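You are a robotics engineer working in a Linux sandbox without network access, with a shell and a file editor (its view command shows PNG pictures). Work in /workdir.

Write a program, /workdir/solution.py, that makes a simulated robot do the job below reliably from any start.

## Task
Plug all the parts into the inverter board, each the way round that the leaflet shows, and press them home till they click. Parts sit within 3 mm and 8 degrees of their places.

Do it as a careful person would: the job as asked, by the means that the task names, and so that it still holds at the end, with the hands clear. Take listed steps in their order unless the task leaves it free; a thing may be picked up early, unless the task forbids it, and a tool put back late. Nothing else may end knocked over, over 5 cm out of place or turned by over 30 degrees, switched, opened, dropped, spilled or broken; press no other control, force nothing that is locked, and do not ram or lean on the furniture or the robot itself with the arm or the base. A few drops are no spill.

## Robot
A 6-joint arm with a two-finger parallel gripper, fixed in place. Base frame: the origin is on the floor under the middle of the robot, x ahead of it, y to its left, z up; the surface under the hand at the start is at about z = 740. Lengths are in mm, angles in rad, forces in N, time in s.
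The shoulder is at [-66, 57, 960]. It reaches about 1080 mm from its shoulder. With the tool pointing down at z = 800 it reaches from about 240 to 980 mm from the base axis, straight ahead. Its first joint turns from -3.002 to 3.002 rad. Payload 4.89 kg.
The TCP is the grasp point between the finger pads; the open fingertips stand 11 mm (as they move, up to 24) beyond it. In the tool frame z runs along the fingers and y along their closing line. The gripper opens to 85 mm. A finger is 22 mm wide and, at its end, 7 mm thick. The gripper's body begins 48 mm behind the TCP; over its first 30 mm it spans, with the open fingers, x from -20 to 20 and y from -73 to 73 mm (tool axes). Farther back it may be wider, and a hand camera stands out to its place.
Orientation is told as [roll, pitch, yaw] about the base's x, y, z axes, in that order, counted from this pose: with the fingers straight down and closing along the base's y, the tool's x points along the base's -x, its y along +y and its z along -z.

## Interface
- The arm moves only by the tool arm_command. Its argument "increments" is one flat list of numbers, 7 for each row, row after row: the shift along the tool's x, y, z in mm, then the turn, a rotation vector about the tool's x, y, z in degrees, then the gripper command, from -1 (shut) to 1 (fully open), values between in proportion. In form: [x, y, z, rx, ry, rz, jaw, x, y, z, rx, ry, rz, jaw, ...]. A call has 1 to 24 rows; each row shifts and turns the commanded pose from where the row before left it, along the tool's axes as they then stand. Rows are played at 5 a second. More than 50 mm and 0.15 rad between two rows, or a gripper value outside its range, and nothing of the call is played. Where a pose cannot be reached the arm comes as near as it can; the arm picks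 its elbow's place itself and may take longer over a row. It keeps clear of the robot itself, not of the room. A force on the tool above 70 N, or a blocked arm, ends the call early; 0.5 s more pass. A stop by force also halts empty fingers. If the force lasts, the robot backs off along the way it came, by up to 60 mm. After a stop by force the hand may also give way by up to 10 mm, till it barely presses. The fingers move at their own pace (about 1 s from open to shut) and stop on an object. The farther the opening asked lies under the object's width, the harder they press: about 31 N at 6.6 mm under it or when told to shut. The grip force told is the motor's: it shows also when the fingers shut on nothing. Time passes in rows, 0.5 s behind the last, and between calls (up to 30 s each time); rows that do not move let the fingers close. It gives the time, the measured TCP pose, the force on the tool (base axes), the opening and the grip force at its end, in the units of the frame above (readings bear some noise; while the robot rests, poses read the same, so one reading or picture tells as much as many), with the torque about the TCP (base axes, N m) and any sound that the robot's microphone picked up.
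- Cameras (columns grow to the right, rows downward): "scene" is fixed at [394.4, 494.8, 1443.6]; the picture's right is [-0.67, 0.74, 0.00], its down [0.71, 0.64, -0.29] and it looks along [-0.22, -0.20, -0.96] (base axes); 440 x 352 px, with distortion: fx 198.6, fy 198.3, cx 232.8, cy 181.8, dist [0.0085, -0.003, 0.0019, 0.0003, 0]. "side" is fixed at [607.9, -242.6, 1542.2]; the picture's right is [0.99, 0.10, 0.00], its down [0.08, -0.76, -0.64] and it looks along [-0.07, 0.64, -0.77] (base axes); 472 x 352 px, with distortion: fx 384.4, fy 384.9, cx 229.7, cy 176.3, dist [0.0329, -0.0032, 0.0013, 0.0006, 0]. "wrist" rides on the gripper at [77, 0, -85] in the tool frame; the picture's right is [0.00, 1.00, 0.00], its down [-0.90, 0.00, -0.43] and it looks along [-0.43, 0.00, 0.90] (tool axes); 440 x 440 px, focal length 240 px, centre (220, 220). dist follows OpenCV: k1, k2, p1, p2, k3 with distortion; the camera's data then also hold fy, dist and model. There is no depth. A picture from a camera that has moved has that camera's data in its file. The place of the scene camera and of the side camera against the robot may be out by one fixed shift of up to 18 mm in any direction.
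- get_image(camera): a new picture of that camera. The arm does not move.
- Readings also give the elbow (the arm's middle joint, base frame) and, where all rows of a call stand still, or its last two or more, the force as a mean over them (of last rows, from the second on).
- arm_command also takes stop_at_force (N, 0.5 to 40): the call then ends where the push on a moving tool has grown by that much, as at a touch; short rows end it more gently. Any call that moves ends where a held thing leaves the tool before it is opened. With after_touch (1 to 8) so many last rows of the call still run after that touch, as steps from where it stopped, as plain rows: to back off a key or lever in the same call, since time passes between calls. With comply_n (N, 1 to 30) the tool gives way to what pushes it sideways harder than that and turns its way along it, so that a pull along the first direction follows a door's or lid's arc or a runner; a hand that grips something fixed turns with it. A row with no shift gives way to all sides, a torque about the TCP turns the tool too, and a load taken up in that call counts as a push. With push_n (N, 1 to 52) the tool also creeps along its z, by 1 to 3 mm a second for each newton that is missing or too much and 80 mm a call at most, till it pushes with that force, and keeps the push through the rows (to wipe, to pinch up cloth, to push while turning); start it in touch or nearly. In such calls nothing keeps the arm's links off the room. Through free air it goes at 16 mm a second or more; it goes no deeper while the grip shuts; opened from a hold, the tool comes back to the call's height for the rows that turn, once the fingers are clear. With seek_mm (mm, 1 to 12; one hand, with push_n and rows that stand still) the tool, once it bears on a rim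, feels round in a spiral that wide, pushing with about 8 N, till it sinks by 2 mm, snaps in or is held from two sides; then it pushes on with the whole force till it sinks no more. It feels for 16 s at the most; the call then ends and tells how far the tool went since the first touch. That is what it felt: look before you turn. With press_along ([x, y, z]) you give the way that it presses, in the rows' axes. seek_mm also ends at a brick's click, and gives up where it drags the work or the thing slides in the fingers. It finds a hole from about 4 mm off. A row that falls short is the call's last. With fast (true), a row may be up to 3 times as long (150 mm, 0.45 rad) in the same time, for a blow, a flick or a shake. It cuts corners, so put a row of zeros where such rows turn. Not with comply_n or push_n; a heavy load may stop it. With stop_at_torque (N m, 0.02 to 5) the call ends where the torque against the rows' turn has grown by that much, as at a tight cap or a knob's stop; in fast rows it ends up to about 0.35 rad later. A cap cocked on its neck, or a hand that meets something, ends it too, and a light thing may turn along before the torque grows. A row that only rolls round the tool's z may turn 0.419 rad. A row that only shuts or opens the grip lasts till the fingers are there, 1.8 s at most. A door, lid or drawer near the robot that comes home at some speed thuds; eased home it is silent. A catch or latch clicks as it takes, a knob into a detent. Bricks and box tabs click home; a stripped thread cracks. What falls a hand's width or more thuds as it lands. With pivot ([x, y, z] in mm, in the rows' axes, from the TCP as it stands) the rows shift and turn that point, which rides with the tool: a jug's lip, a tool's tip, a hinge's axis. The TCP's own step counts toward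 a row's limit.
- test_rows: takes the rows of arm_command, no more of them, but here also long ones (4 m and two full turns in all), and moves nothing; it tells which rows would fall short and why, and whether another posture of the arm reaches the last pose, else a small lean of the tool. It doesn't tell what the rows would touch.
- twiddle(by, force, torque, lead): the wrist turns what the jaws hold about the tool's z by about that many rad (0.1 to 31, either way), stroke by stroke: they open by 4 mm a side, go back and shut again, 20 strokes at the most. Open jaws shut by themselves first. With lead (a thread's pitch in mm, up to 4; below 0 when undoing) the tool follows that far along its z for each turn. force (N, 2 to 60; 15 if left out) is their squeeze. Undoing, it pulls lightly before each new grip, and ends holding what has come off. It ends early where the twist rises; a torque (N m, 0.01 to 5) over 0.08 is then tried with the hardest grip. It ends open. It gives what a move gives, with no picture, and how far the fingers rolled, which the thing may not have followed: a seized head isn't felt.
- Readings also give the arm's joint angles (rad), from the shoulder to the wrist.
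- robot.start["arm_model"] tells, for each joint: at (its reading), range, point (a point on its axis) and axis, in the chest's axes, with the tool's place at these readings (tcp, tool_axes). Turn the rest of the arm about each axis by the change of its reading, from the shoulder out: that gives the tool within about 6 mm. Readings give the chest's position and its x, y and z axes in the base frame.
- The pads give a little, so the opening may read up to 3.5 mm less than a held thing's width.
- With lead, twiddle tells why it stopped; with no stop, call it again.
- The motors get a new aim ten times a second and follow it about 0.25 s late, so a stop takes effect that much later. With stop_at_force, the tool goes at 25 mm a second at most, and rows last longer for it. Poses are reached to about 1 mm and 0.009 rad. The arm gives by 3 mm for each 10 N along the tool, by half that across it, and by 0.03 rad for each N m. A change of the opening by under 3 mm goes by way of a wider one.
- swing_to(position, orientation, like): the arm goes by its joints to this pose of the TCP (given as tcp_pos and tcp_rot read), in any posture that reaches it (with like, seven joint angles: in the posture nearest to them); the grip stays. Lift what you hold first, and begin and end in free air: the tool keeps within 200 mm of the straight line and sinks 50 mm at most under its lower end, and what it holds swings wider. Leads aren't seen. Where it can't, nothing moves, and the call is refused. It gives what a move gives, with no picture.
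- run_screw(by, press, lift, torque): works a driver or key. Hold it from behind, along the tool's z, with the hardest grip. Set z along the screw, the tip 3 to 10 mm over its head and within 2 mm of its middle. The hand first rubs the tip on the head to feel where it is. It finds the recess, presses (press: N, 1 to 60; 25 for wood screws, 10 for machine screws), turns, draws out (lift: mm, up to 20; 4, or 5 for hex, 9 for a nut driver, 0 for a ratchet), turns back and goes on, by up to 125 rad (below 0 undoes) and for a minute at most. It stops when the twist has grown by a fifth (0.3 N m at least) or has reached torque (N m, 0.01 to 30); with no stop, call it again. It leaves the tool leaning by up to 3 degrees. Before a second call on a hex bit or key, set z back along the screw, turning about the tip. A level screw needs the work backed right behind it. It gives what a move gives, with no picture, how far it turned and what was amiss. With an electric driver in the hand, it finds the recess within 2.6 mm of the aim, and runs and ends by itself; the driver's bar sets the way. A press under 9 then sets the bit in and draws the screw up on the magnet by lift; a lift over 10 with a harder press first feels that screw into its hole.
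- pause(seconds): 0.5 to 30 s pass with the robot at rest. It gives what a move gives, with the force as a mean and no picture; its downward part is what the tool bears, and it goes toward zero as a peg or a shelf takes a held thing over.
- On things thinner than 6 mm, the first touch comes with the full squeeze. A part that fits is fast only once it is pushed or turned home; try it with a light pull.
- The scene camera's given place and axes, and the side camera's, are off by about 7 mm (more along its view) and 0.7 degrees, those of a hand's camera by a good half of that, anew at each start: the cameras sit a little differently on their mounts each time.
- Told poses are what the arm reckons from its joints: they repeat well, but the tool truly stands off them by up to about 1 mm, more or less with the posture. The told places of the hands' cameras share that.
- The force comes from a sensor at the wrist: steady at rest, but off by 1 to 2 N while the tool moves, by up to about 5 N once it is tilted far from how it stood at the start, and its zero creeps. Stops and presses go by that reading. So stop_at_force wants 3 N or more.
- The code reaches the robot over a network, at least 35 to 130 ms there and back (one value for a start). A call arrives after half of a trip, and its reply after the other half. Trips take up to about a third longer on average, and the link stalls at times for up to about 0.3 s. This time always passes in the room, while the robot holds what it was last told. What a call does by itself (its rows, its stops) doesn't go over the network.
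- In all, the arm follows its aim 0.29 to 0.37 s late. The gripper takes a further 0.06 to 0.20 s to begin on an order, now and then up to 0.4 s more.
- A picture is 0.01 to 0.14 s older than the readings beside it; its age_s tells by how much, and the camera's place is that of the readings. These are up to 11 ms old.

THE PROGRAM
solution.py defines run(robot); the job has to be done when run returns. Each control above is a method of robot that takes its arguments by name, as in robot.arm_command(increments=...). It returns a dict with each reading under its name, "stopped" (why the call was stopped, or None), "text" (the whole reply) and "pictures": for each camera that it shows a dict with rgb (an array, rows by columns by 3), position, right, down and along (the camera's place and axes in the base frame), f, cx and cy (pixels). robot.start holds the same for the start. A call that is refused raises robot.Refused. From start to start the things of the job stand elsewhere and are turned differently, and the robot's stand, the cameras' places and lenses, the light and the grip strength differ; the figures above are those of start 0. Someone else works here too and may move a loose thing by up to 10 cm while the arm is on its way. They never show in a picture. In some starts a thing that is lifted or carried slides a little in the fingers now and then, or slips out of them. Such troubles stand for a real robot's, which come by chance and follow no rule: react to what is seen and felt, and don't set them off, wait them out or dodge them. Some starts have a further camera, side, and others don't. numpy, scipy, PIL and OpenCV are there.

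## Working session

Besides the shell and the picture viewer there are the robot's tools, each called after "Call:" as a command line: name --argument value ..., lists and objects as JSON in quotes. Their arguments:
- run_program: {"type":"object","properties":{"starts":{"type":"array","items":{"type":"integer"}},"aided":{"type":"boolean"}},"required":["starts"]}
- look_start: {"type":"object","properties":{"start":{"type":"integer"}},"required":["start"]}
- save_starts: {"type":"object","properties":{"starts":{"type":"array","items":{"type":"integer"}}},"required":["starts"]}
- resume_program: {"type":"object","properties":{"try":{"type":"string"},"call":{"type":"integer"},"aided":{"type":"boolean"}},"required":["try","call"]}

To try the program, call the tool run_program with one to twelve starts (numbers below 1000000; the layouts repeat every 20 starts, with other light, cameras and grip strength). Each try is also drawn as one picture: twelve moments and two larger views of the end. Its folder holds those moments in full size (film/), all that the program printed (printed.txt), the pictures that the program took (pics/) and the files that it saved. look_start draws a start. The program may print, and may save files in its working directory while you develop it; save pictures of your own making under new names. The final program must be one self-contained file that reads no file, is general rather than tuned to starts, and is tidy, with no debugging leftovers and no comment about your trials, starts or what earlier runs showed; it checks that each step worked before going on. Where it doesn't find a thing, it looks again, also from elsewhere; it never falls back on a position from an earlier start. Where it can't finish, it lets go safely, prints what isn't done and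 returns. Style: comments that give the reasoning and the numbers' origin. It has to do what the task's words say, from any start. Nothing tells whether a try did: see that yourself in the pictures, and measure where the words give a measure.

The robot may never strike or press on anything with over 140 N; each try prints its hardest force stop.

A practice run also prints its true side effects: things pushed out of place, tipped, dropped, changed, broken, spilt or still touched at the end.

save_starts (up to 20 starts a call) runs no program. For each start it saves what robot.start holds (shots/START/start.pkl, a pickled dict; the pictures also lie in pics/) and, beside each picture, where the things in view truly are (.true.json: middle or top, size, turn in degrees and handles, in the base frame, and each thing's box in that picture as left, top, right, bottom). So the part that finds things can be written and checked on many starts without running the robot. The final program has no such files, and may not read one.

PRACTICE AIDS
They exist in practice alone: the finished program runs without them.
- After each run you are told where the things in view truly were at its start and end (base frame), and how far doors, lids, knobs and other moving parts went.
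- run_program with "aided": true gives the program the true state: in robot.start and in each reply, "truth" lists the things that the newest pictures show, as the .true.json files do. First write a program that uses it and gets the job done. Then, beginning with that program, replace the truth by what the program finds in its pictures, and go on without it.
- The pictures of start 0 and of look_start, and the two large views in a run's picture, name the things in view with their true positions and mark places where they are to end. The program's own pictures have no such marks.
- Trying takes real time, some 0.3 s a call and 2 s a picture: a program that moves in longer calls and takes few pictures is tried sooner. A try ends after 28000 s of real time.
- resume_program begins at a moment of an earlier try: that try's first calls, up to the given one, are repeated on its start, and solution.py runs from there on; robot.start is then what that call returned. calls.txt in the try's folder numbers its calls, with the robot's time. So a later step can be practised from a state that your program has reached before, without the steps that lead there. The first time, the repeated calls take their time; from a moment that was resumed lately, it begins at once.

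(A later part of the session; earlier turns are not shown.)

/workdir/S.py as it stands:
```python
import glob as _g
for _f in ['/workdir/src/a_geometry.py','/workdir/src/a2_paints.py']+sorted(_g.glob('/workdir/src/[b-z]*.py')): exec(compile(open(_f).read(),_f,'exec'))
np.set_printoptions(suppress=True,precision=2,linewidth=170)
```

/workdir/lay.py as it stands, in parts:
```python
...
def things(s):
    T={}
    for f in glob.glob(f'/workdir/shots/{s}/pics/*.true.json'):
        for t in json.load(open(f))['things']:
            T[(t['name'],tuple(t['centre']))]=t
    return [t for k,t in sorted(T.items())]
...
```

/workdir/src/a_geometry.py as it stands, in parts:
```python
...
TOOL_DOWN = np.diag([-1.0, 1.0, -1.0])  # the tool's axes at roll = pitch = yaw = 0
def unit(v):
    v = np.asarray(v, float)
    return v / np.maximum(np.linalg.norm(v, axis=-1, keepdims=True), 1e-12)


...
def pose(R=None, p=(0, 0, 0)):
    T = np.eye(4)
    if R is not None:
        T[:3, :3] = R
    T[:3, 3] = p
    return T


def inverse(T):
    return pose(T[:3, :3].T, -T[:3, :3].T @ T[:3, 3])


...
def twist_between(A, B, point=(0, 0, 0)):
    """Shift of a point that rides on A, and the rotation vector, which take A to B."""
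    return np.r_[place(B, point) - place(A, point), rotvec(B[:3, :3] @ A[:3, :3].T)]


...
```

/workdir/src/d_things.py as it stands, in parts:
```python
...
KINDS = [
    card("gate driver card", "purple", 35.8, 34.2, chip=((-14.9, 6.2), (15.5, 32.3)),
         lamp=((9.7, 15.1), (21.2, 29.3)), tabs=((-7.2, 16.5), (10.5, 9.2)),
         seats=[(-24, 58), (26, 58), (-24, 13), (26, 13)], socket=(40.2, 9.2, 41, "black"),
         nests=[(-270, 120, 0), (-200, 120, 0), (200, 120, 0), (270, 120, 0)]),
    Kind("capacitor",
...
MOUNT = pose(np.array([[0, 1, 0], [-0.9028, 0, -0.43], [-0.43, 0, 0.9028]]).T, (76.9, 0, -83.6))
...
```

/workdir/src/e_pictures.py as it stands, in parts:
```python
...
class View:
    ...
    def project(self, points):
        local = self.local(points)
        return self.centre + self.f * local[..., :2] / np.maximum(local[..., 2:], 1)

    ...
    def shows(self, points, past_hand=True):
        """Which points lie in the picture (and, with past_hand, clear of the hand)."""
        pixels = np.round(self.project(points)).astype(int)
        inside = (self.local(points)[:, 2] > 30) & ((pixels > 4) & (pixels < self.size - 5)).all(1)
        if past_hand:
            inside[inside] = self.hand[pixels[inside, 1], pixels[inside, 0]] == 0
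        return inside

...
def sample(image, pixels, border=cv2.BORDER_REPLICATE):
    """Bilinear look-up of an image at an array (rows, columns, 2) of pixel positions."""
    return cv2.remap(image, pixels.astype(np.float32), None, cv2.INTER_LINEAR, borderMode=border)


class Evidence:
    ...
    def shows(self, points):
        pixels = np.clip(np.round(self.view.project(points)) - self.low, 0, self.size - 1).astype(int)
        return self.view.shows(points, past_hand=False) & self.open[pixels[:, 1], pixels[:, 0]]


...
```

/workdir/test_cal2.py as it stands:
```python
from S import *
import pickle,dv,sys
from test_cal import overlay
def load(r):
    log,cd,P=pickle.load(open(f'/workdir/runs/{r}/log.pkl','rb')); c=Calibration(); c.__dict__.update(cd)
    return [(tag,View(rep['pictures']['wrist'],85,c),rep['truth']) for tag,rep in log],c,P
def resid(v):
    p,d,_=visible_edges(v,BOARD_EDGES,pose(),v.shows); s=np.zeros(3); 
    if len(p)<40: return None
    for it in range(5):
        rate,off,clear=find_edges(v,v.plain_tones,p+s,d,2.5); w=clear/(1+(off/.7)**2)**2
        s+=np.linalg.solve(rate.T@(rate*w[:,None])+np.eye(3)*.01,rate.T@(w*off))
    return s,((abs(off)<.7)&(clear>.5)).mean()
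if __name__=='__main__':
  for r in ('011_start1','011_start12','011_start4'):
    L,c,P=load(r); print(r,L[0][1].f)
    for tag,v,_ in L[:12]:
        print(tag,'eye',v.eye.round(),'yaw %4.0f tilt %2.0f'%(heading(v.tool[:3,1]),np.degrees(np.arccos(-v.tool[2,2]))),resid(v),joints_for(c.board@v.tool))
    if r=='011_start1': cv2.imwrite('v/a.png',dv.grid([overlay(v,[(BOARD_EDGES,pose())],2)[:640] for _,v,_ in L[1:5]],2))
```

```bash
cd /workdir; cat fake.py; cat test_fit.py; cat lay.py | head -60
```

```text
"""Dev only: kinematic stand-in for the robot, with a flat-shaded renderer."""
import pickle, lay, numpy as np, cv2, types
import S
from S import *
NM={'round capacitor':'capacitor','black relay':'relay','yellow fuse':'fuse'}
KD={k.name:k for k in KINDS}
COL=dict(mat=(150,150,150),table=(118,140,126),pcb=(55,100,70),black=(45,45,45),grey=(120,120,123),white=(215,215,215),metal=(190,190,195),navy=(35,42,66),blue=(50,105,190),yellow=(215,180,50),copper=(160,115,40),orange=(210,110,45),green=(70,150,75),purple=(60,35,90),red=(105,28,28),any=(120,110,100))
def render(placed,cam,f=240.3,ss=2):
    n=440*ss; img=np.zeros((n,n,3),np.float32)+100; zb=np.zeros((n,n),np.float32); Ci=inverse(cam); F=f*ss; c=n/2-0.5
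    for sh,T in placed:
        M=Ci@T; light=unit([0.3,-0.4,1])@T[:3,:3]
        for p in sh.prisms:
            k=len(p.outline); P=place(M,p.corners)
            if P[:,2].max()<10: continue
            faces=[(list(range(k)),k,p.paint)]*(p.facing<=0)+[(list(range(k,2*k)),k+1,p.paint)]*(p.facing>=0)
            if not p.facing: faces+=[([i,(i+1)%k,k+(i+1)%k,k+i],i,p.side_paints[i]) for i in range(k)]
            for idx,ni,paint in faces:
                N=M[:3,:3]@p.normals[ni]; Q=P[idx]; d=N@Q[0]+(0.1 if p.facing else 0)
                if d>=0: continue
                a=Q[:,2]>10
                if not a.any(): continue
                if not a.all():
                    A,B=Q[a][:,None],Q[~a][None]; Q=np.vstack([Q[a],(A+(B-A)*((A[...,2:]-10)/(A[...,2:]-B[...,2:]))).reshape(-1,3)])
                px=c+F*Q[:,:2]/Q[:,2:]; lo=np.clip(np.floor(px.min(0)),0,n).astype(int); hi=np.clip(np.ceil(px.max(0))+1,0,n).astype(int)
                if (hi<=lo).any(): continue
                hull=cv2.convexHull(px.astype(np.float32))[:,0]; xs=np.arange(lo[0],hi[0],dtype=np.float32)[None]; ys=np.arange(lo[1],hi[1],dtype=np.float32)[:,None]
                if len(hull)<3: continue
                w=((xs-c)*np.float32(N[0]/F/d)+np.float32(N[2]/d))+(ys-c)*np.float32(N[1]/F/d); win=np.s_[lo[1]:hi[1],lo[0]:hi[0]]; m=w>zb[win]
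                for u,v in zip(hull,np.roll(hull,-1,0)): m&=(v[0]-u[0])*(ys-u[1])>=(v[1]-u[1])*(xs-u[0])
                zb[win][m]=w[m]; img[win][m]=np.array(COL[paint])*(0.72+0.32*(p.normals[ni]@light))
    img=cv2.GaussianBlur(cv2.resize(img,(440,440),interpolation=cv2.INTER_AREA),(0,0),0.5)
    return np.clip(img*0.85+np.random.normal(0,2,img.shape),0,255).astype(np.uint8)
def settle(kind,R,p):
    """nearest axis-aligned rest"""
    up=R[2]; i=np.abs(up).argmax(); u=np.eye(3)[i]*np.sign(up[i])
    if kind.round and i<2: u=unit(up*[1,1,0])
    w=R@u; ax=np.cross(w,Z)
    if np.linalg.norm(ax)>1e-6: R=turn(ax,np.degrees(np.arccos(np.clip(w[2],-1,1))))@R
    return resting(kind.shape,R,p)
def layout(s,rng,B,shuffle=False):
    parts=[]
    for t in lay.things(s):
        if 'main' in t['name']: continue
        k=KD[NM.get(t['name'],t['name'])]; p=place(inverse(B),t['centre']); yaw=t['yaw']-heading(B[:3,0])
        if 'card' in k.name:
            T=min(k.nests,key=lambda T:np.linalg.norm(T[:3,3]-p))@pose(turn(X,2.5))
        else:
            if shuffle: yaw=rng.uniform(0,360)
            if t['tilt']<20: R=np.eye(3)
            elif k.round: R=turn(X,90)@turn(Z,rng.uniform(0,360))
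            else: R=turn(X,rng.choice([90,-90]))
            T=resting(k.shape,turn(Z,yaw)@R,p)
        parts.append(types.SimpleNamespace(kind=k,T=T,seated=False))
    return parts
class Robot:
    class Refused(Exception): pass
    def __init__(s,n,seed=0,slip=0.0,slide=0.0,mover=0.0,shuffle=False):
        s.rng=np.random.default_rng(1000*seed+n); s.start=pickle.load(open(f'/workdir/shots/{n%20}/start.pkl','rb'))
        o,y,_=lay.board(n%20); s.B=pose(turn(Z,y),(*o,747)); s.parts=layout(n%20,s.rng,s.B,shuffle)
        s.T=inverse(s.B)@pose(Rotation.from_euler('xyz',s.start['tcp_rot']).as_matrix()@TOOL_DOWN,s.start['tcp_pos']); s.cmd=s.T.copy()
        s.err=twisted(pose(),s.rng.normal(size=6)*[1.5,1.5,3,.004,.004,.004],np.zeros(3)); s.w=85.; s.held=None; s.t=0; s.calls=s.pics=0; s.events=[]; s.slip,s.slide,s.mover=slip,slide,mover; s.images=[]
    def ev(s,*a): s.events.append(a); print('      [sim]',*a)
    def get_image(s,camera):
        s.pics+=1
        if camera!='wrist': return {'pictures':{camera:s.start['pictures'][camera]}}
        h,tp=s.w/2,fingertip(s.w); fing=Shape([box((-11,11),sorted((g*h,g*(h+7.5))),(tp-50,tp),'black') for g in (1,-1)])
        rgb=render([(BOARD,pose()),(Shape(MAT_SHAPE.prisms[:1]),pose()),(TABLE_SHAPE,pose()),BENCH[-1],(fing,s.T)]+[(p.kind.shape,p.T) for p in s.parts],s.T@MOUNT@s.err); C=s.B@s.T@MOUNT; s.images=s.images[-11:]+[rgb]
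        return {'pictures':{'wrist':dict(rgb=rgb,position=C[:3,3],right=C[:3,0],down=C[:3,1],along=C[:3,2],f=240.3,cx=220,cy=220)},'truth':[dict(name=p.kind.name,centre=tuple(place(s.B@p.T,p.kind.shape.middle))) for p in s.parts]}
    def hole(s,p,T):
        for H in p.kind.seats+p.kind.nests:
            for V in [H]+[H@pose(turn(Z,180))]*p.kind.reversible:
                d=place(inverse(V),place(T,(0,0,-p.kind.pin_length)))
                if np.hypot(*d[:2])<2 and d[2]<1 and apart(T,V)[1]<8: return V,any(H is q for q in p.kind.seats)
        return None,False
    def blocked(s,T):
        others=[(p.kind.shape,p.T) for p in s.parts if p is not s.held]
        hb=hand_balls(round(s.w)); g=Blocks(BENCH+others).gaps(place(T,hb[:,:3]),hb[:,3],5)
        if g.min()<-0.6: return f'hand ball {g.argmin()} at {place(T,hb[g.argmin(),:3]).round()}'
        if s.held:
            P=T@s.G; H,seat=s.hole(s.held,P)
            if H is not None: return 'bottom' if P[2,3]<H[2,3] else None
            g=Blocks(BENCH+others).gaps(place(P,s.held.kind.shape.corners),0,5).min()
            if g<-0.3 and P[2,3]<s.held.T[2,3]+1e-6-0.05 or g<-2.5: return 'load'
    def release(s):
        p,s.held=s.held,None; H,_=s.hole(p,p.T)
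        if H is not None:
            if not p.seated: p.T=shifted(H,Z*(max(p.T[2,3]-H[2,3],0) if _ else 0))
        else:
            T=settle(p.kind,p.T[:3,:3],place(p.T,p.kind.shape.middle)); d=apart(T,p.T,p.kind.shape.middle); p.T=T
            if d[0]>4 or d[1]>12: s.ev('fell',p.kind.name,np.round(d))
    def close(s,want):
        if s.held:
            if want>s.w+1: s.release(); s.w=want
            return
        if want<s.w:
            for p in s.parts:
                P=place(inverse(s.T)@p.T,p.kind.shape.skin(1.0)[0][:,:3]); tp=fingertip(max(want+8,0)); P=P[(abs(P[:,0])<11)&(P[:,2]<tp)&(P[:,2]>tp-37)&(abs(P[:,1])<s.w/2+1)]
                if len(P)>3 and np.ptp(P[:,1])>want:
                    G=inverse(s.T)@p.T; a=G[1,:3]; i=abs(a).argmax(); u=unit(a*[1,1,0]) if p.kind.round and i<2 else np.eye(3)[i]*np.sign(a[i]); v=G[:3,:3]@u; m=P.mean(0)
                    if np.linalg.norm(np.cross(v,Y))>1e-6: C=twisted(pose(),np.r_[0,0,0,unit(np.cross(v,Y))*np.arccos(min(v[1],1))],m); G=C@G; P=place(C,P)
                    s.G=shifted(G,-Y*(P[:,1].max()+P[:,1].min())/2+s.rng.normal(0,.3,3)*[1,0,1]); s.w=np.ptp(P[:,1]); s.held=p; p.T=s.T@s.G; return
        s.w=want
    def arm_command(s,increments,stop_at_force=None,push_n=None,seek_mm=None,press_along=None,**k):
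        rows=np.reshape(increments,(-1,7)); assert 1<=len(rows)<=24; s.calls+=1; stopped=None; heard={}; s.t+=0.6
        if np.linalg.norm(rows[:,:3],axis=1).max()>50 or np.linalg.norm(rows[:,3:6],axis=1).max()>8.59 or abs(rows[:,6]).max()>1: raise s.Refused('row too long')
        if seek_mm and s.held:
            H=min(s.held.kind.seats+s.held.kind.nests,key=lambda H:apart(H,s.held.T)[0]); d=(H[:3,3]-s.held.T[:3,3])*[1,1,0]
            if np.linalg.norm(d)<seek_mm: s.T=shifted(s.T,d); s.cmd=s.T.copy(); s.held.T=s.T@s.G
        if push_n:
            d=np.array(press_along if press_along is not None else Z)*3; rows=np.tile([*d,0,0,0,rows[0,6]],(8,1)); stop_at_force=push_n
        for r in rows:
            s.t+=0.2; s.close(42.5*(r[6]+1)); A=s.T; s.cmd=s.cmd@pose(Rotation.from_rotvec(np.radians(r[3:6])).as_matrix(),r[:3])
            lim=S.JOINTS_LOW.copy(),S.JOINTS_HIGH.copy(); S.JOINTS_LOW-=.1; S.JOINTS_HIGH+=.1; q=joints_for(s.B@s.cmd); S.JOINTS_LOW[:],S.JOINTS_HIGH[:]=lim
            if q is None: s.ev('UNREACHABLE'); stopped='fell short'; s.cmd=s.T.copy(); break
            L=apart(A,s.cmd)[0]; n=1 if L>15 else int(L/0.5)+1
            for i in range(n):
                T=between(A,s.cmd,(i+1)/n); b=s.blocked(T)
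                if b and b.startswith('hand') and stop_at_force and stop_at_force>12 and not s.held:
                    for p in s.parts:
                        H,seat=s.hole(p,p.T)
                        if seat and not p.seated and apart(p.T,T)[0]<80: p.T=H; p.seated=True; heard={'heard':'snap'}; b=s.blocked(T)
                if b and (stop_at_force or b!='bottom'):
                    if b=='bottom':
                        H,seat=s.hole(s.held,s.T@s.G)
                        if seat and stop_at_force>12 and not s.held.seated: s.held.seated=True; s.held.T=H; heard={'heard':'snap'}
                    elif not stop_at_force: s.ev('COLLISION',b)
                    elif b!='load': s.ev('touch',b)
                    stopped='the force on the tool changed by as much as was asked' if stop_at_force else 'force'; break
                s.T=T
                if s.held and s.held.seated and apart(s.held.T,s.T@s.G)[0]>4: s.held.seated=False; s.ev('PULLED OUT')
                if s.held and not s.held.seated: s.held.T=s.T@s.G
            if not stopped and s.held and L>15:
                if s.rng.random()<s.slide: s.G=twisted(s.G,s.rng.normal(size=6)*[2,0,2,0,.1,0],Z*10); s.held.T=s.T@s.G; s.ev('slide')
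                if s.rng.random()<s.slip:
                    p,s.held=s.held,None; m=place(p.T,p.kind.shape.middle); bl=Blocks(BENCH+[(o.kind.shape,o.T) for o in s.parts if o is not p])
                    for i in range(999):
                        p.T=settle(p.kind,Rotation.random(random_state=s.rng).as_matrix(),m+s.rng.normal(0,15+i,3))
                        if bl.gaps(place(p.T,p.kind.shape.skin(2.0)[0][:,:3])+0.2*Z,0,5).min()>0: break
                    s.w=42.5*(r[6]+1); stopped='the held thing left the tool'; s.ev('slip',p.kind.name,p.T[:,3][:3].round(),p.T[2,:3].round(1))
            if not s.held and L>5 and s.rng.random()<s.mover:
                p=min((p for p in s.parts),key=lambda p:apart(p.T,s.T)[0]+999*(s.hole(p,p.T)[0] is not None))
                if s.hole(p,p.T)[0] is None and 90<apart(p.T,s.T)[0]<250:
                    bl=Blocks(BENCH+[(o.kind.shape,o.T) for o in s.parts if o is not p])
                    for i in range(99):
                        T=resting(p.kind.shape,turn(Z,s.rng.normal(0,20))@p.T[:3,:3],place(p.T,p.kind.shape.middle)+level(s.rng.uniform(0,360))*s.rng.uniform(20,100))
                        if T[2,3]<30 and np.linalg.norm((s.B@T)[:2,3])<1050 and bl.gaps(place(T,p.kind.shape.skin(2.0)[0][:,:3])+5*Z,0,9).min()>4: p.T=T; s.ev('moved',p.kind.name,T[:3,3].round()); break
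            if stopped: s.cmd=s.T.copy(); break
        W=s.B@s.T
        return dict(stopped=None if push_n else stopped,text='',t=s.t,tcp_pos=list(W[:3,3]+s.rng.normal(0,.1,3)),tcp_rot=list(Rotation.from_matrix(W[:3,:3]@TOOL_DOWN).as_euler('xyz')),ft_force=[0,0,0],gripper_width=s.w,grasp_force=31 if s.held else 0,**heard)
from test_cal2 import *
import time
KD={k.name:k for k in KINDS}; NM={'round capacitor':'capacitor','black relay':'relay','yellow fuse':'fuse'}
def desc(k,T): return f"{k.name[:8]:8s} {place(T,k.shape.middle).round(1)} up{T[2,:3].round(2)} yaw{heading(T[:3,0]):5.0f}"
def fd(f): return f"doubt {f.doubt:.2f} edges {f.edges_met:.2f} seen {f.seen:5.0f} fit {f.fitting:.2f} gain {f.gain:.2f} lead {f.lead:4.0f}"
if __name__=='__main__':
  for r in sys.argv[1:]:
    L,c,P=load(r); V=[v for _,v,_ in L[:12]]; print(r,calibrate(V[:6],c,[2,0,0,0]),c.board[:3,3]); [v.settle() for _,v,_ in L]; balance_colours(V,c); rng=np.random.default_rng(0)
    found=[]; t=time.time()
    for k in sorted(KINDS,key=lambda k:('card' not in k.name,k.paint=='black',k.paint=='navy')):
        known=Blocks(BENCH+found); n=0
        for p in ([place(T,k.shape.middle) for T in k.nests] if 'card' in k.name else likely_places(k,V,known,len(k.seats)+1)):
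            W=sorted([v for v in V if v.shows(p[None])[0]],key=lambda v:np.linalg.norm(v.eye-p))[:4]
            f=Fit(k,Sight(W,known,p,rng)); m=place(f.pose,k.shape.middle); d=min(np.linalg.norm(m-q) for q,nm in P if NM.get(nm,nm)==k.name)
            print(desc(k,f.pose),len(W),fd(f),'err %.0f'%d, 'FALSE' if d>10 else '')
            if d<10: found.append((k.shape,f.pose))
    print(time.time()-t); pickle.dump((c.__dict__,[([k.name for k in KINDS if k.shape is s][0],T) for s,T in found]),open(f'/tmp/{r}.pkl','wb'))
import json,glob,pickle,numpy as np
def things(s):
    T={}
    for f in glob.glob(f'/workdir/shots/{s}/pics/*.true.json'):
        for t in json.load(open(f))['things']:
            T[(t['name'],tuple(t['centre']))]=t
    return [t for k,t in sorted(T.items())]
def board(s):
    T=things(s)
    c=[t for t in T if t['name']=='control card'][0]
    a=np.radians(c['yaw']); R=np.array([[np.cos(a),-np.sin(a)],[np.sin(a),np.cos(a)]])
    return np.array(c['centre'][:2])-R@[210,-20],c['yaw'],R
if __name__=='__main__':
  for s in range(20):
    o,y,R=board(s)
    b=[t['centre'] for t in things(s) if 'main' in t['name']]
    print('START',s,o.round(),y,b)
    out=[]
    for t in things(s):
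        if 'main' in t['name']: continue
        p=R.T@(np.array(t['centre'][:2])-o)
        if 'card' in t['name'] and t['tilt']<5 and t['yaw']==y: continue
        out.append(f"{t['name'].split()[0][:3]}{t['name'].split()[1][:3]}({p[0]:.0f},{p[1]:.0f},z{t['foot_top_z'][0]:.0f},t{t['tilt']},r{np.hypot(*t['centre'][:2]):.0f})")
    print('   ',' '.join(out))
```

View /workdir/start0/pics/000_side.png

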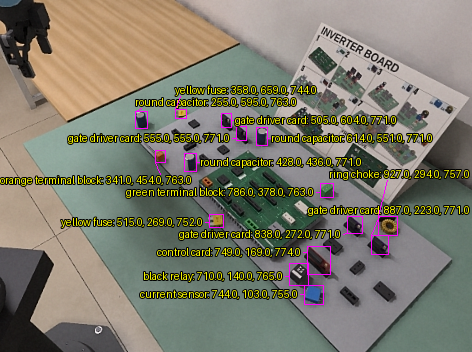

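```bash
cd /workdir; cat test_cal2.py | head -30; cat > /tmp/nests.py <<'E'
import sys; sys.path.insert(0,'/workdir')
from test_cal2 import *
import pickle
rows=[]
allv=[]
for r in ['011_start4','011_start12']:
    L,c,P=load(r); allv+=[v for _,v,_ in L]
tiles=[]
for k in KINDS:
    for T in [k.seats[0]]+k.nests[:(2 if k.name in('capacitor','fuse') else 1)]:
        p=T[:3,3]; vs=[v for v in allv if v.shows(p[None])[0]]
        vs.sort(key=lambda v:np.linalg.norm(v.eye-p)/unit(v.eye-p)[2]**2)
        x,y=np.meshgrid(np.arange(-26,26,0.33),np.arange(26,-26,-0.33)); pts=np.dstack([x,y,0*x])+p
        im=np.mean([sample(v.rgb,v.project(pts)).astype(float) for v in vs[:1]],0)
        im=(255*(np.clip(im/ (90 if T[2,3]<20 or k.sockets[0].paint=='black' else 255),0,1))).astype(np.uint8)
        cv2.putText(im,k.name[:7]+(' n' if T[2,3]<20 else ' s'),(2,12),0,0.45,(255,0,0),1); tiles.append(im)
while len(tiles)%5: tiles.append(tiles[0]*0)
cv2.imwrite('/workdir/v/nests.png',np.vstack([np.hstack(tiles[i:i+5]) for i in range(0,len(tiles),5)])[...,::-1])
E
OMP_NUM_THREADS=1 python3 /tmp/nests.py
```

```text
from S import *
import pickle,dv,sys
from test_cal import overlay
def load(r):
    log,cd,P=pickle.load(open(f'/workdir/runs/{r}/log.pkl','rb')); c=Calibration(); c.__dict__.update(cd)
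    return [(tag,View(rep['pictures']['wrist'],85,c),rep['truth']) for tag,rep in log],c,P
def resid(v):
    p,d,_=visible_edges(v,BOARD_EDGES,pose(),v.shows); s=np.zeros(3); 
    if len(p)<40: return None
    for it in range(5):
        rate,off,clear=find_edges(v,v.plain_tones,p+s,d,2.5); w=clear/(1+(off/.7)**2)**2
        s+=np.linalg.solve(rate.T@(rate*w[:,None])+np.eye(3)*.01,rate.T@(w*off))
    return s,((abs(off)<.7)&(clear>.5)).mean()
if __name__=='__main__':
  for r in ('011_start1','011_start12','011_start4'):
    L,c,P=load(r); print(r,L[0][1].f)
    for tag,v,_ in L[:12]:
        print(tag,'eye',v.eye.round(),'yaw %4.0f tilt %2.0f'%(heading(v.tool[:3,1]),np.degrees(np.arccos(-v.tool[2,2]))),resid(v),joints_for(c.board@v.tool))
    if r=='011_start1': cv2.imwrite('v/a.png',dv.grid([overlay(v,[(BOARD_EDGES,pose())],2)[:640] for _,v,_ in L[1:5]],2))
```

View /workdir/v/nests.png

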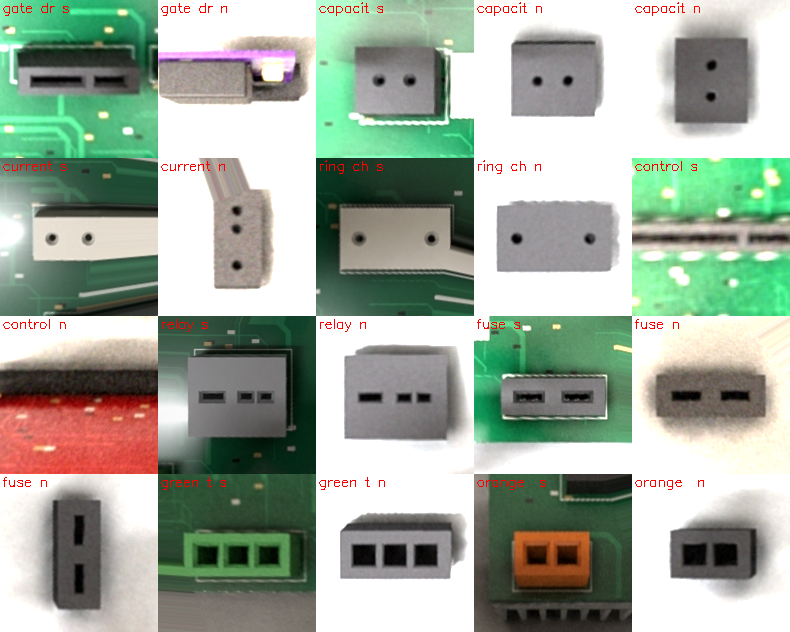

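```bash
cd /workdir
cat > /tmp/m.py <<'E'
import sys; sys.path.insert(0,'/workdir')
from S import *
import pickle,lay
for n in range(0,20,2):
    s=pickle.load(open(f'/workdir/shots/{n}/start.pkl','rb')); p=s['pictures']['wrist']
    T=pose(Rotation.from_euler('xyz',s['tcp_rot']).as_matrix()@TOOL_DOWN,s['tcp_pos']); C=pose(np.array([p['right'],p['down'],p['along']]).T,p['position'])
    print(n,twist_between(MOUNT,inverse(T)@C)*[1,1,1,57,57,57],p['f'],p['cx'],list(s['pictures']),s['chest position'] if 'chest position' in s else [ (k,s[k]) for k in s if 'chest' in k][:1])
print([t for t in lay.things(0) if 'main' in t['name']]); print(list(s))
E
python3 /tmp/m.py; grep -n "feel\|stop_at" t2.py base1.py | head -20
```

```text
0 [-0.3  -0.07 -0.   -0.04  0.08  0.  ] 240.3 220.0 ['scene', 'wrist', 'side'] [-0.1, 0.1, 959.9]
2 [ 0.55 -0.24  0.27 -0.09 -0.03  0.01] 240.3 220.0 ['scene', 'wrist', 'side'] [-0.1, -0.1, 960.0]
4 [ 0.3   0.2   0.3   0.03 -0.08 -0.07] 240.3 220.0 ['scene', 'wrist', 'side'] [-0.1, 0.0, 959.9]
6 [-0.17 -0.35 -0.05 -0.03  0.06  0.13] 240.3 220.0 ['scene', 'wrist', 'side'] [0.0, -0.1, 959.9]
8 [ 0.3  -0.4  -0.1   0.01 -0.05 -0.09] 240.3 220.0 ['scene', 'wrist', 'side'] [-0.0, -0.1, 960.1]
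10 [-0.15 -0.07 -0.13 -0.02 -0.06 -0.02] 240.3 220.0 ['scene', 'wrist', 'side'] [0.0, 0.1, 960.0]
12 [-0.2   0.45  0.5  -0.14 -0.11 -0.04] 240.3 220.0 ['scene', 'wrist', 'side'] [-0.1, -0.1, 960.2]
14 [-0.33 -0.15 -0.25 -0.02  0.01 -0.06] 240.3 220.0 ['scene', 'wrist', 'side'] [-0.1, 0.1, 960.2]
16 [-0.3   0.21 -0.4   0.03  0.    0.03] 240.3 220.0 ['scene', 'wrist', 'side'] [-0.1, 0.0, 959.9]
18 [-0.53 -0.3   0.05 -0.05  0.03 -0.09] 240.3 220.0 ['scene', 'wrist', 'side'] [0.0, 0.1, 959.9]
[]
['stopped', 'text', 't', 'tcp_pos', 'tcp_rot', 'ft_force', 'torque', 'gripper_width', 'grasp_force', 'joint angles', 'elbow', 'chest position', 'chest axes', 'pictures', 'arm_model']
t2.py:27:          a.line(shifted(S,-3*Z),step=1.5,rest=0,stop_at_force=5); a.show('touch',Bd); n=0
```

```bash
cd /workdir; cat t2.py; python3 - <<'E'
import lay
for s in range(20):
    for t in lay.things(s):
        if 'main' in t['name']: print(s,t)
print(lay.things(0)[0])
E
ls runs/011_start12; tail -5 runs/011_start12/printed.txt
```

```text
def grasp(close,down,tipc,w):
    y=unit(close);z=unit(down); return pose(np.array([np.cross(y,z),y,z]).T,np.array(tipc)-z*tip(w))
def run(robot):
    a=Arm(robot); Bd=pose(turn(Z,-45.016),[615,331.72,746.7])
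    PP={k:[T for s,T in L if s==0] for k,(p,L) in pickle.load(open('/workdir/parts.pkl','rb')).items()}
    s=np.sqrt(.5)
    jobs=[('round capacitor',(-94,58,38),30,6,X,-Z,[0,0,20]),
          ('current sensor',(95,8,39),30,6.5,X,[0,-s,-s],[0,-5+7.8,17-7.8]),
          ('black relay',(100,-36,41),26,8.7,Y,-Z,[0,0,8]),
          ('yellow fuse',(0,-68,44),29,11.5,-X,[0,s,-s],[0,2.2-7.8,15-7.8]),
          ('green terminal block',(55,-72,41),17,8.4,Y,-Z,[0,0,6]),
          ('orange terminal block',(-112,-73,41),17,8.4,Y,-Z,[0,0,6])]
    for name,seat,w,pl,c,d,tc in jobs[2:]+jobs[:1]:
      try:
          Tp=PP[name][0]; Ts=Bd@pose(None,seat); ok=None
          for sg in (1,-1):
              G=grasp(sg*np.array(c),d,tc,w)
              if (Tp@G)[2,0]>-0.2 and joints_for(Tp@G) is not None and joints_for(Ts@G) is not None: ok=G;break
          if ok is None: print(name,'no ik'); continue
          print(name,joints_for(Tp@G),joints_for(Ts@G))
          a.w=w+14; P=Tp@G
          a.swing(pose(P[:3,:3],[*P[:2,3],880])); a.line(shifted(P,30*Z)); a.line(P,step=10); a.show('at',Bd); a.pic('open')
          a.grip(0); a.show('grip',Bd)
          a.line(shifted(P,25*Z),step=10); a.show('lift',Bd); a.pic('held')
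          a.line(pose(P[:3,:3],[*P[:2,3],880])); S=Ts@G
          a.swing(pose(S[:3,:3],[*S[:2,3],880])); a.line(shifted(S,(pl+25)*Z)); a.line(shifted(S,(pl+4)*Z),step=7,rest=2); print('want',place(inverse(Bd),S[:3,3])); a.show('hover',Bd); a.pic('hover')
          a.line(shifted(S,-3*Z),step=1.5,rest=0,stop_at_force=5); a.show('touch',Bd); n=0
          for i in range(14):
              a.line(shifted(a.aim,-2*Z),rest=1); a.show(' push',Bd)
              if n or 'heard' in a.reply: n+=1
              if a.reply['ft_force'][2]>36 or n>2: break
          a.pic('pushed')
          a.line(pose(a.aim[:3,:3],[*a.aim[:2,3],a.T[2,3]])); a.show('relax',Bd)
          a.grip(w+7); a.line(shifted(a.aim,-30*a.aim[:3,2]),step=10); a.pic('left'); a.line(pose(a.aim[:3,:3],[*a.aim[:2,3],880]))
          a.save()
      except Lost:
          a.play([a.aim],2); a.show('after',Bd); print(apart(a.aim,a.T)); a.aim=a.T.copy()
2 {'name': 'inverter main board', 'centre': [580.0, 368.0, 770.0], 'size': [270.0, 170.0, 44.0], 'yaw': -45.0, 'tilt': 0, 'foot_top_z': [748.0, 792.0], 'box': [211, 135, 257, 192]}
3 {'name': 'inverter main board', 'centre': [570.0, -250.0, 770.0], 'size': [270.0, 170.0, 44.0], 'yaw': -90.0, 'tilt': 0, 'foot_top_z': [748.0, 792.0], 'box': [202, 174, 285, 237]}
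4 {'name': 'inverter main board', 'centre': [570.0, -200.0, 770.0], 'size': [270.0, 170.0, 44.0], 'yaw': -90.0, 'tilt': 0, 'foot_top_z': [748.0, 792.0], 'box': [268, 214, 322, 258]}
7 {'name': 'inverter main board', 'centre': [250.0, 570.0, 770.0], 'size': [270.0, 170.0, 44.0], 'yaw': 0.0, 'tilt': 0, 'foot_top_z': [748.0, 792.0], 'box': [180, 113, 241, 200]}
9 {'name': 'inverter main board', 'centre': [570.0, -150.0, 770.0], 'size': [270.0, 170.0, 44.0], 'yaw': -90.0, 'tilt': 0, 'foot_top_z': [748.0, 792.0], 'box': [181, 150, 256, 199]}
12 {'name': 'inverter main board', 'centre': [615.0, 403.0, 770.0], 'size': [270.0, 170.0, 44.0], 'yaw': -45.0, 'tilt': 0, 'foot_top_z': [748.0, 792.0], 'box': [167, 135, 240, 218]}
14 {'name': 'inverter main board', 'centre': [570.0, -200.0, 770.0], 'size': [270.0, 170.0, 44.0], 'yaw': -90.0, 'tilt': 0, 'foot_top_z': [748.0, 792.0], 'box': [244, 127, 302, 172]}
15 {'name': 'inverter main board', 'centre': [580.0, 368.0, 770.0], 'size': [270.0, 170.0, 44.0], 'yaw': -45.0, 'tilt': 0, 'foot_top_z': [748.0, 792.0], 'box': [139, 140, 206, 219]}
16 {'name': 'inverter main board', 'centre': [300.0, 570.0, 770.0], 'size': [270.0, 170.0, 44.0], 'yaw': 0.0, 'tilt': 0, 'foot_top_z': [748.0, 792.0], 'box': [155, 182, 251, 245]}
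17 {'name': 'inverter main board', 'centre': [300.0, 520.0, 770.0], 'size': [270.0, 170.0, 44.0], 'yaw': 0.0, 'tilt': 0, 'foot_top_z': [748.0, 792.0], 'box': [184, 162, 263, 248]}
19 {'name': 'inverter main board', 'centre': [580.0, 297.0, 770.0], 'size': [270.0, 170.0, 44.0], 'yaw': -45.0, 'tilt': 0, 'foot_top_z': [748.0, 792.0], 'box': [154, 161, 206, 216]}
{'name': 'black relay', 'centre': [710.0, 140.0, 765.0], 'size': [29.0, 26.0, 34.0], 'yaw': 50.0, 'tilt': 0, 'foot_top_z': [748.0, 782.0], 'box': [78, 237, 92, 248]}
calls.txt
film
film.png
log.pkl
pics
printed.txt
solution.py
('control card', (np.float64(211.34489825684872), np.float64(-22.596657255540435), np.float64(27.77219441940929))) 10 rows [0.26 0.21]
('ring choke', (np.float64(412.99465242549627), np.float64(49.868439778530615), np.float64(6.696465355705641))) 5 rows [0.35 0.18]
('ring choke', (np.float64(412.99465242549627), np.float64(49.868439778530615), np.float64(6.696465355705641))) 10 rows [0.82 0.26]
('ring choke', (np.float64(412.99465242549627), np.float64(49.868439778530615), np.float64(6.696465355705641))) 5 rows [0.38 0.27]
real 173.38573479652405
```

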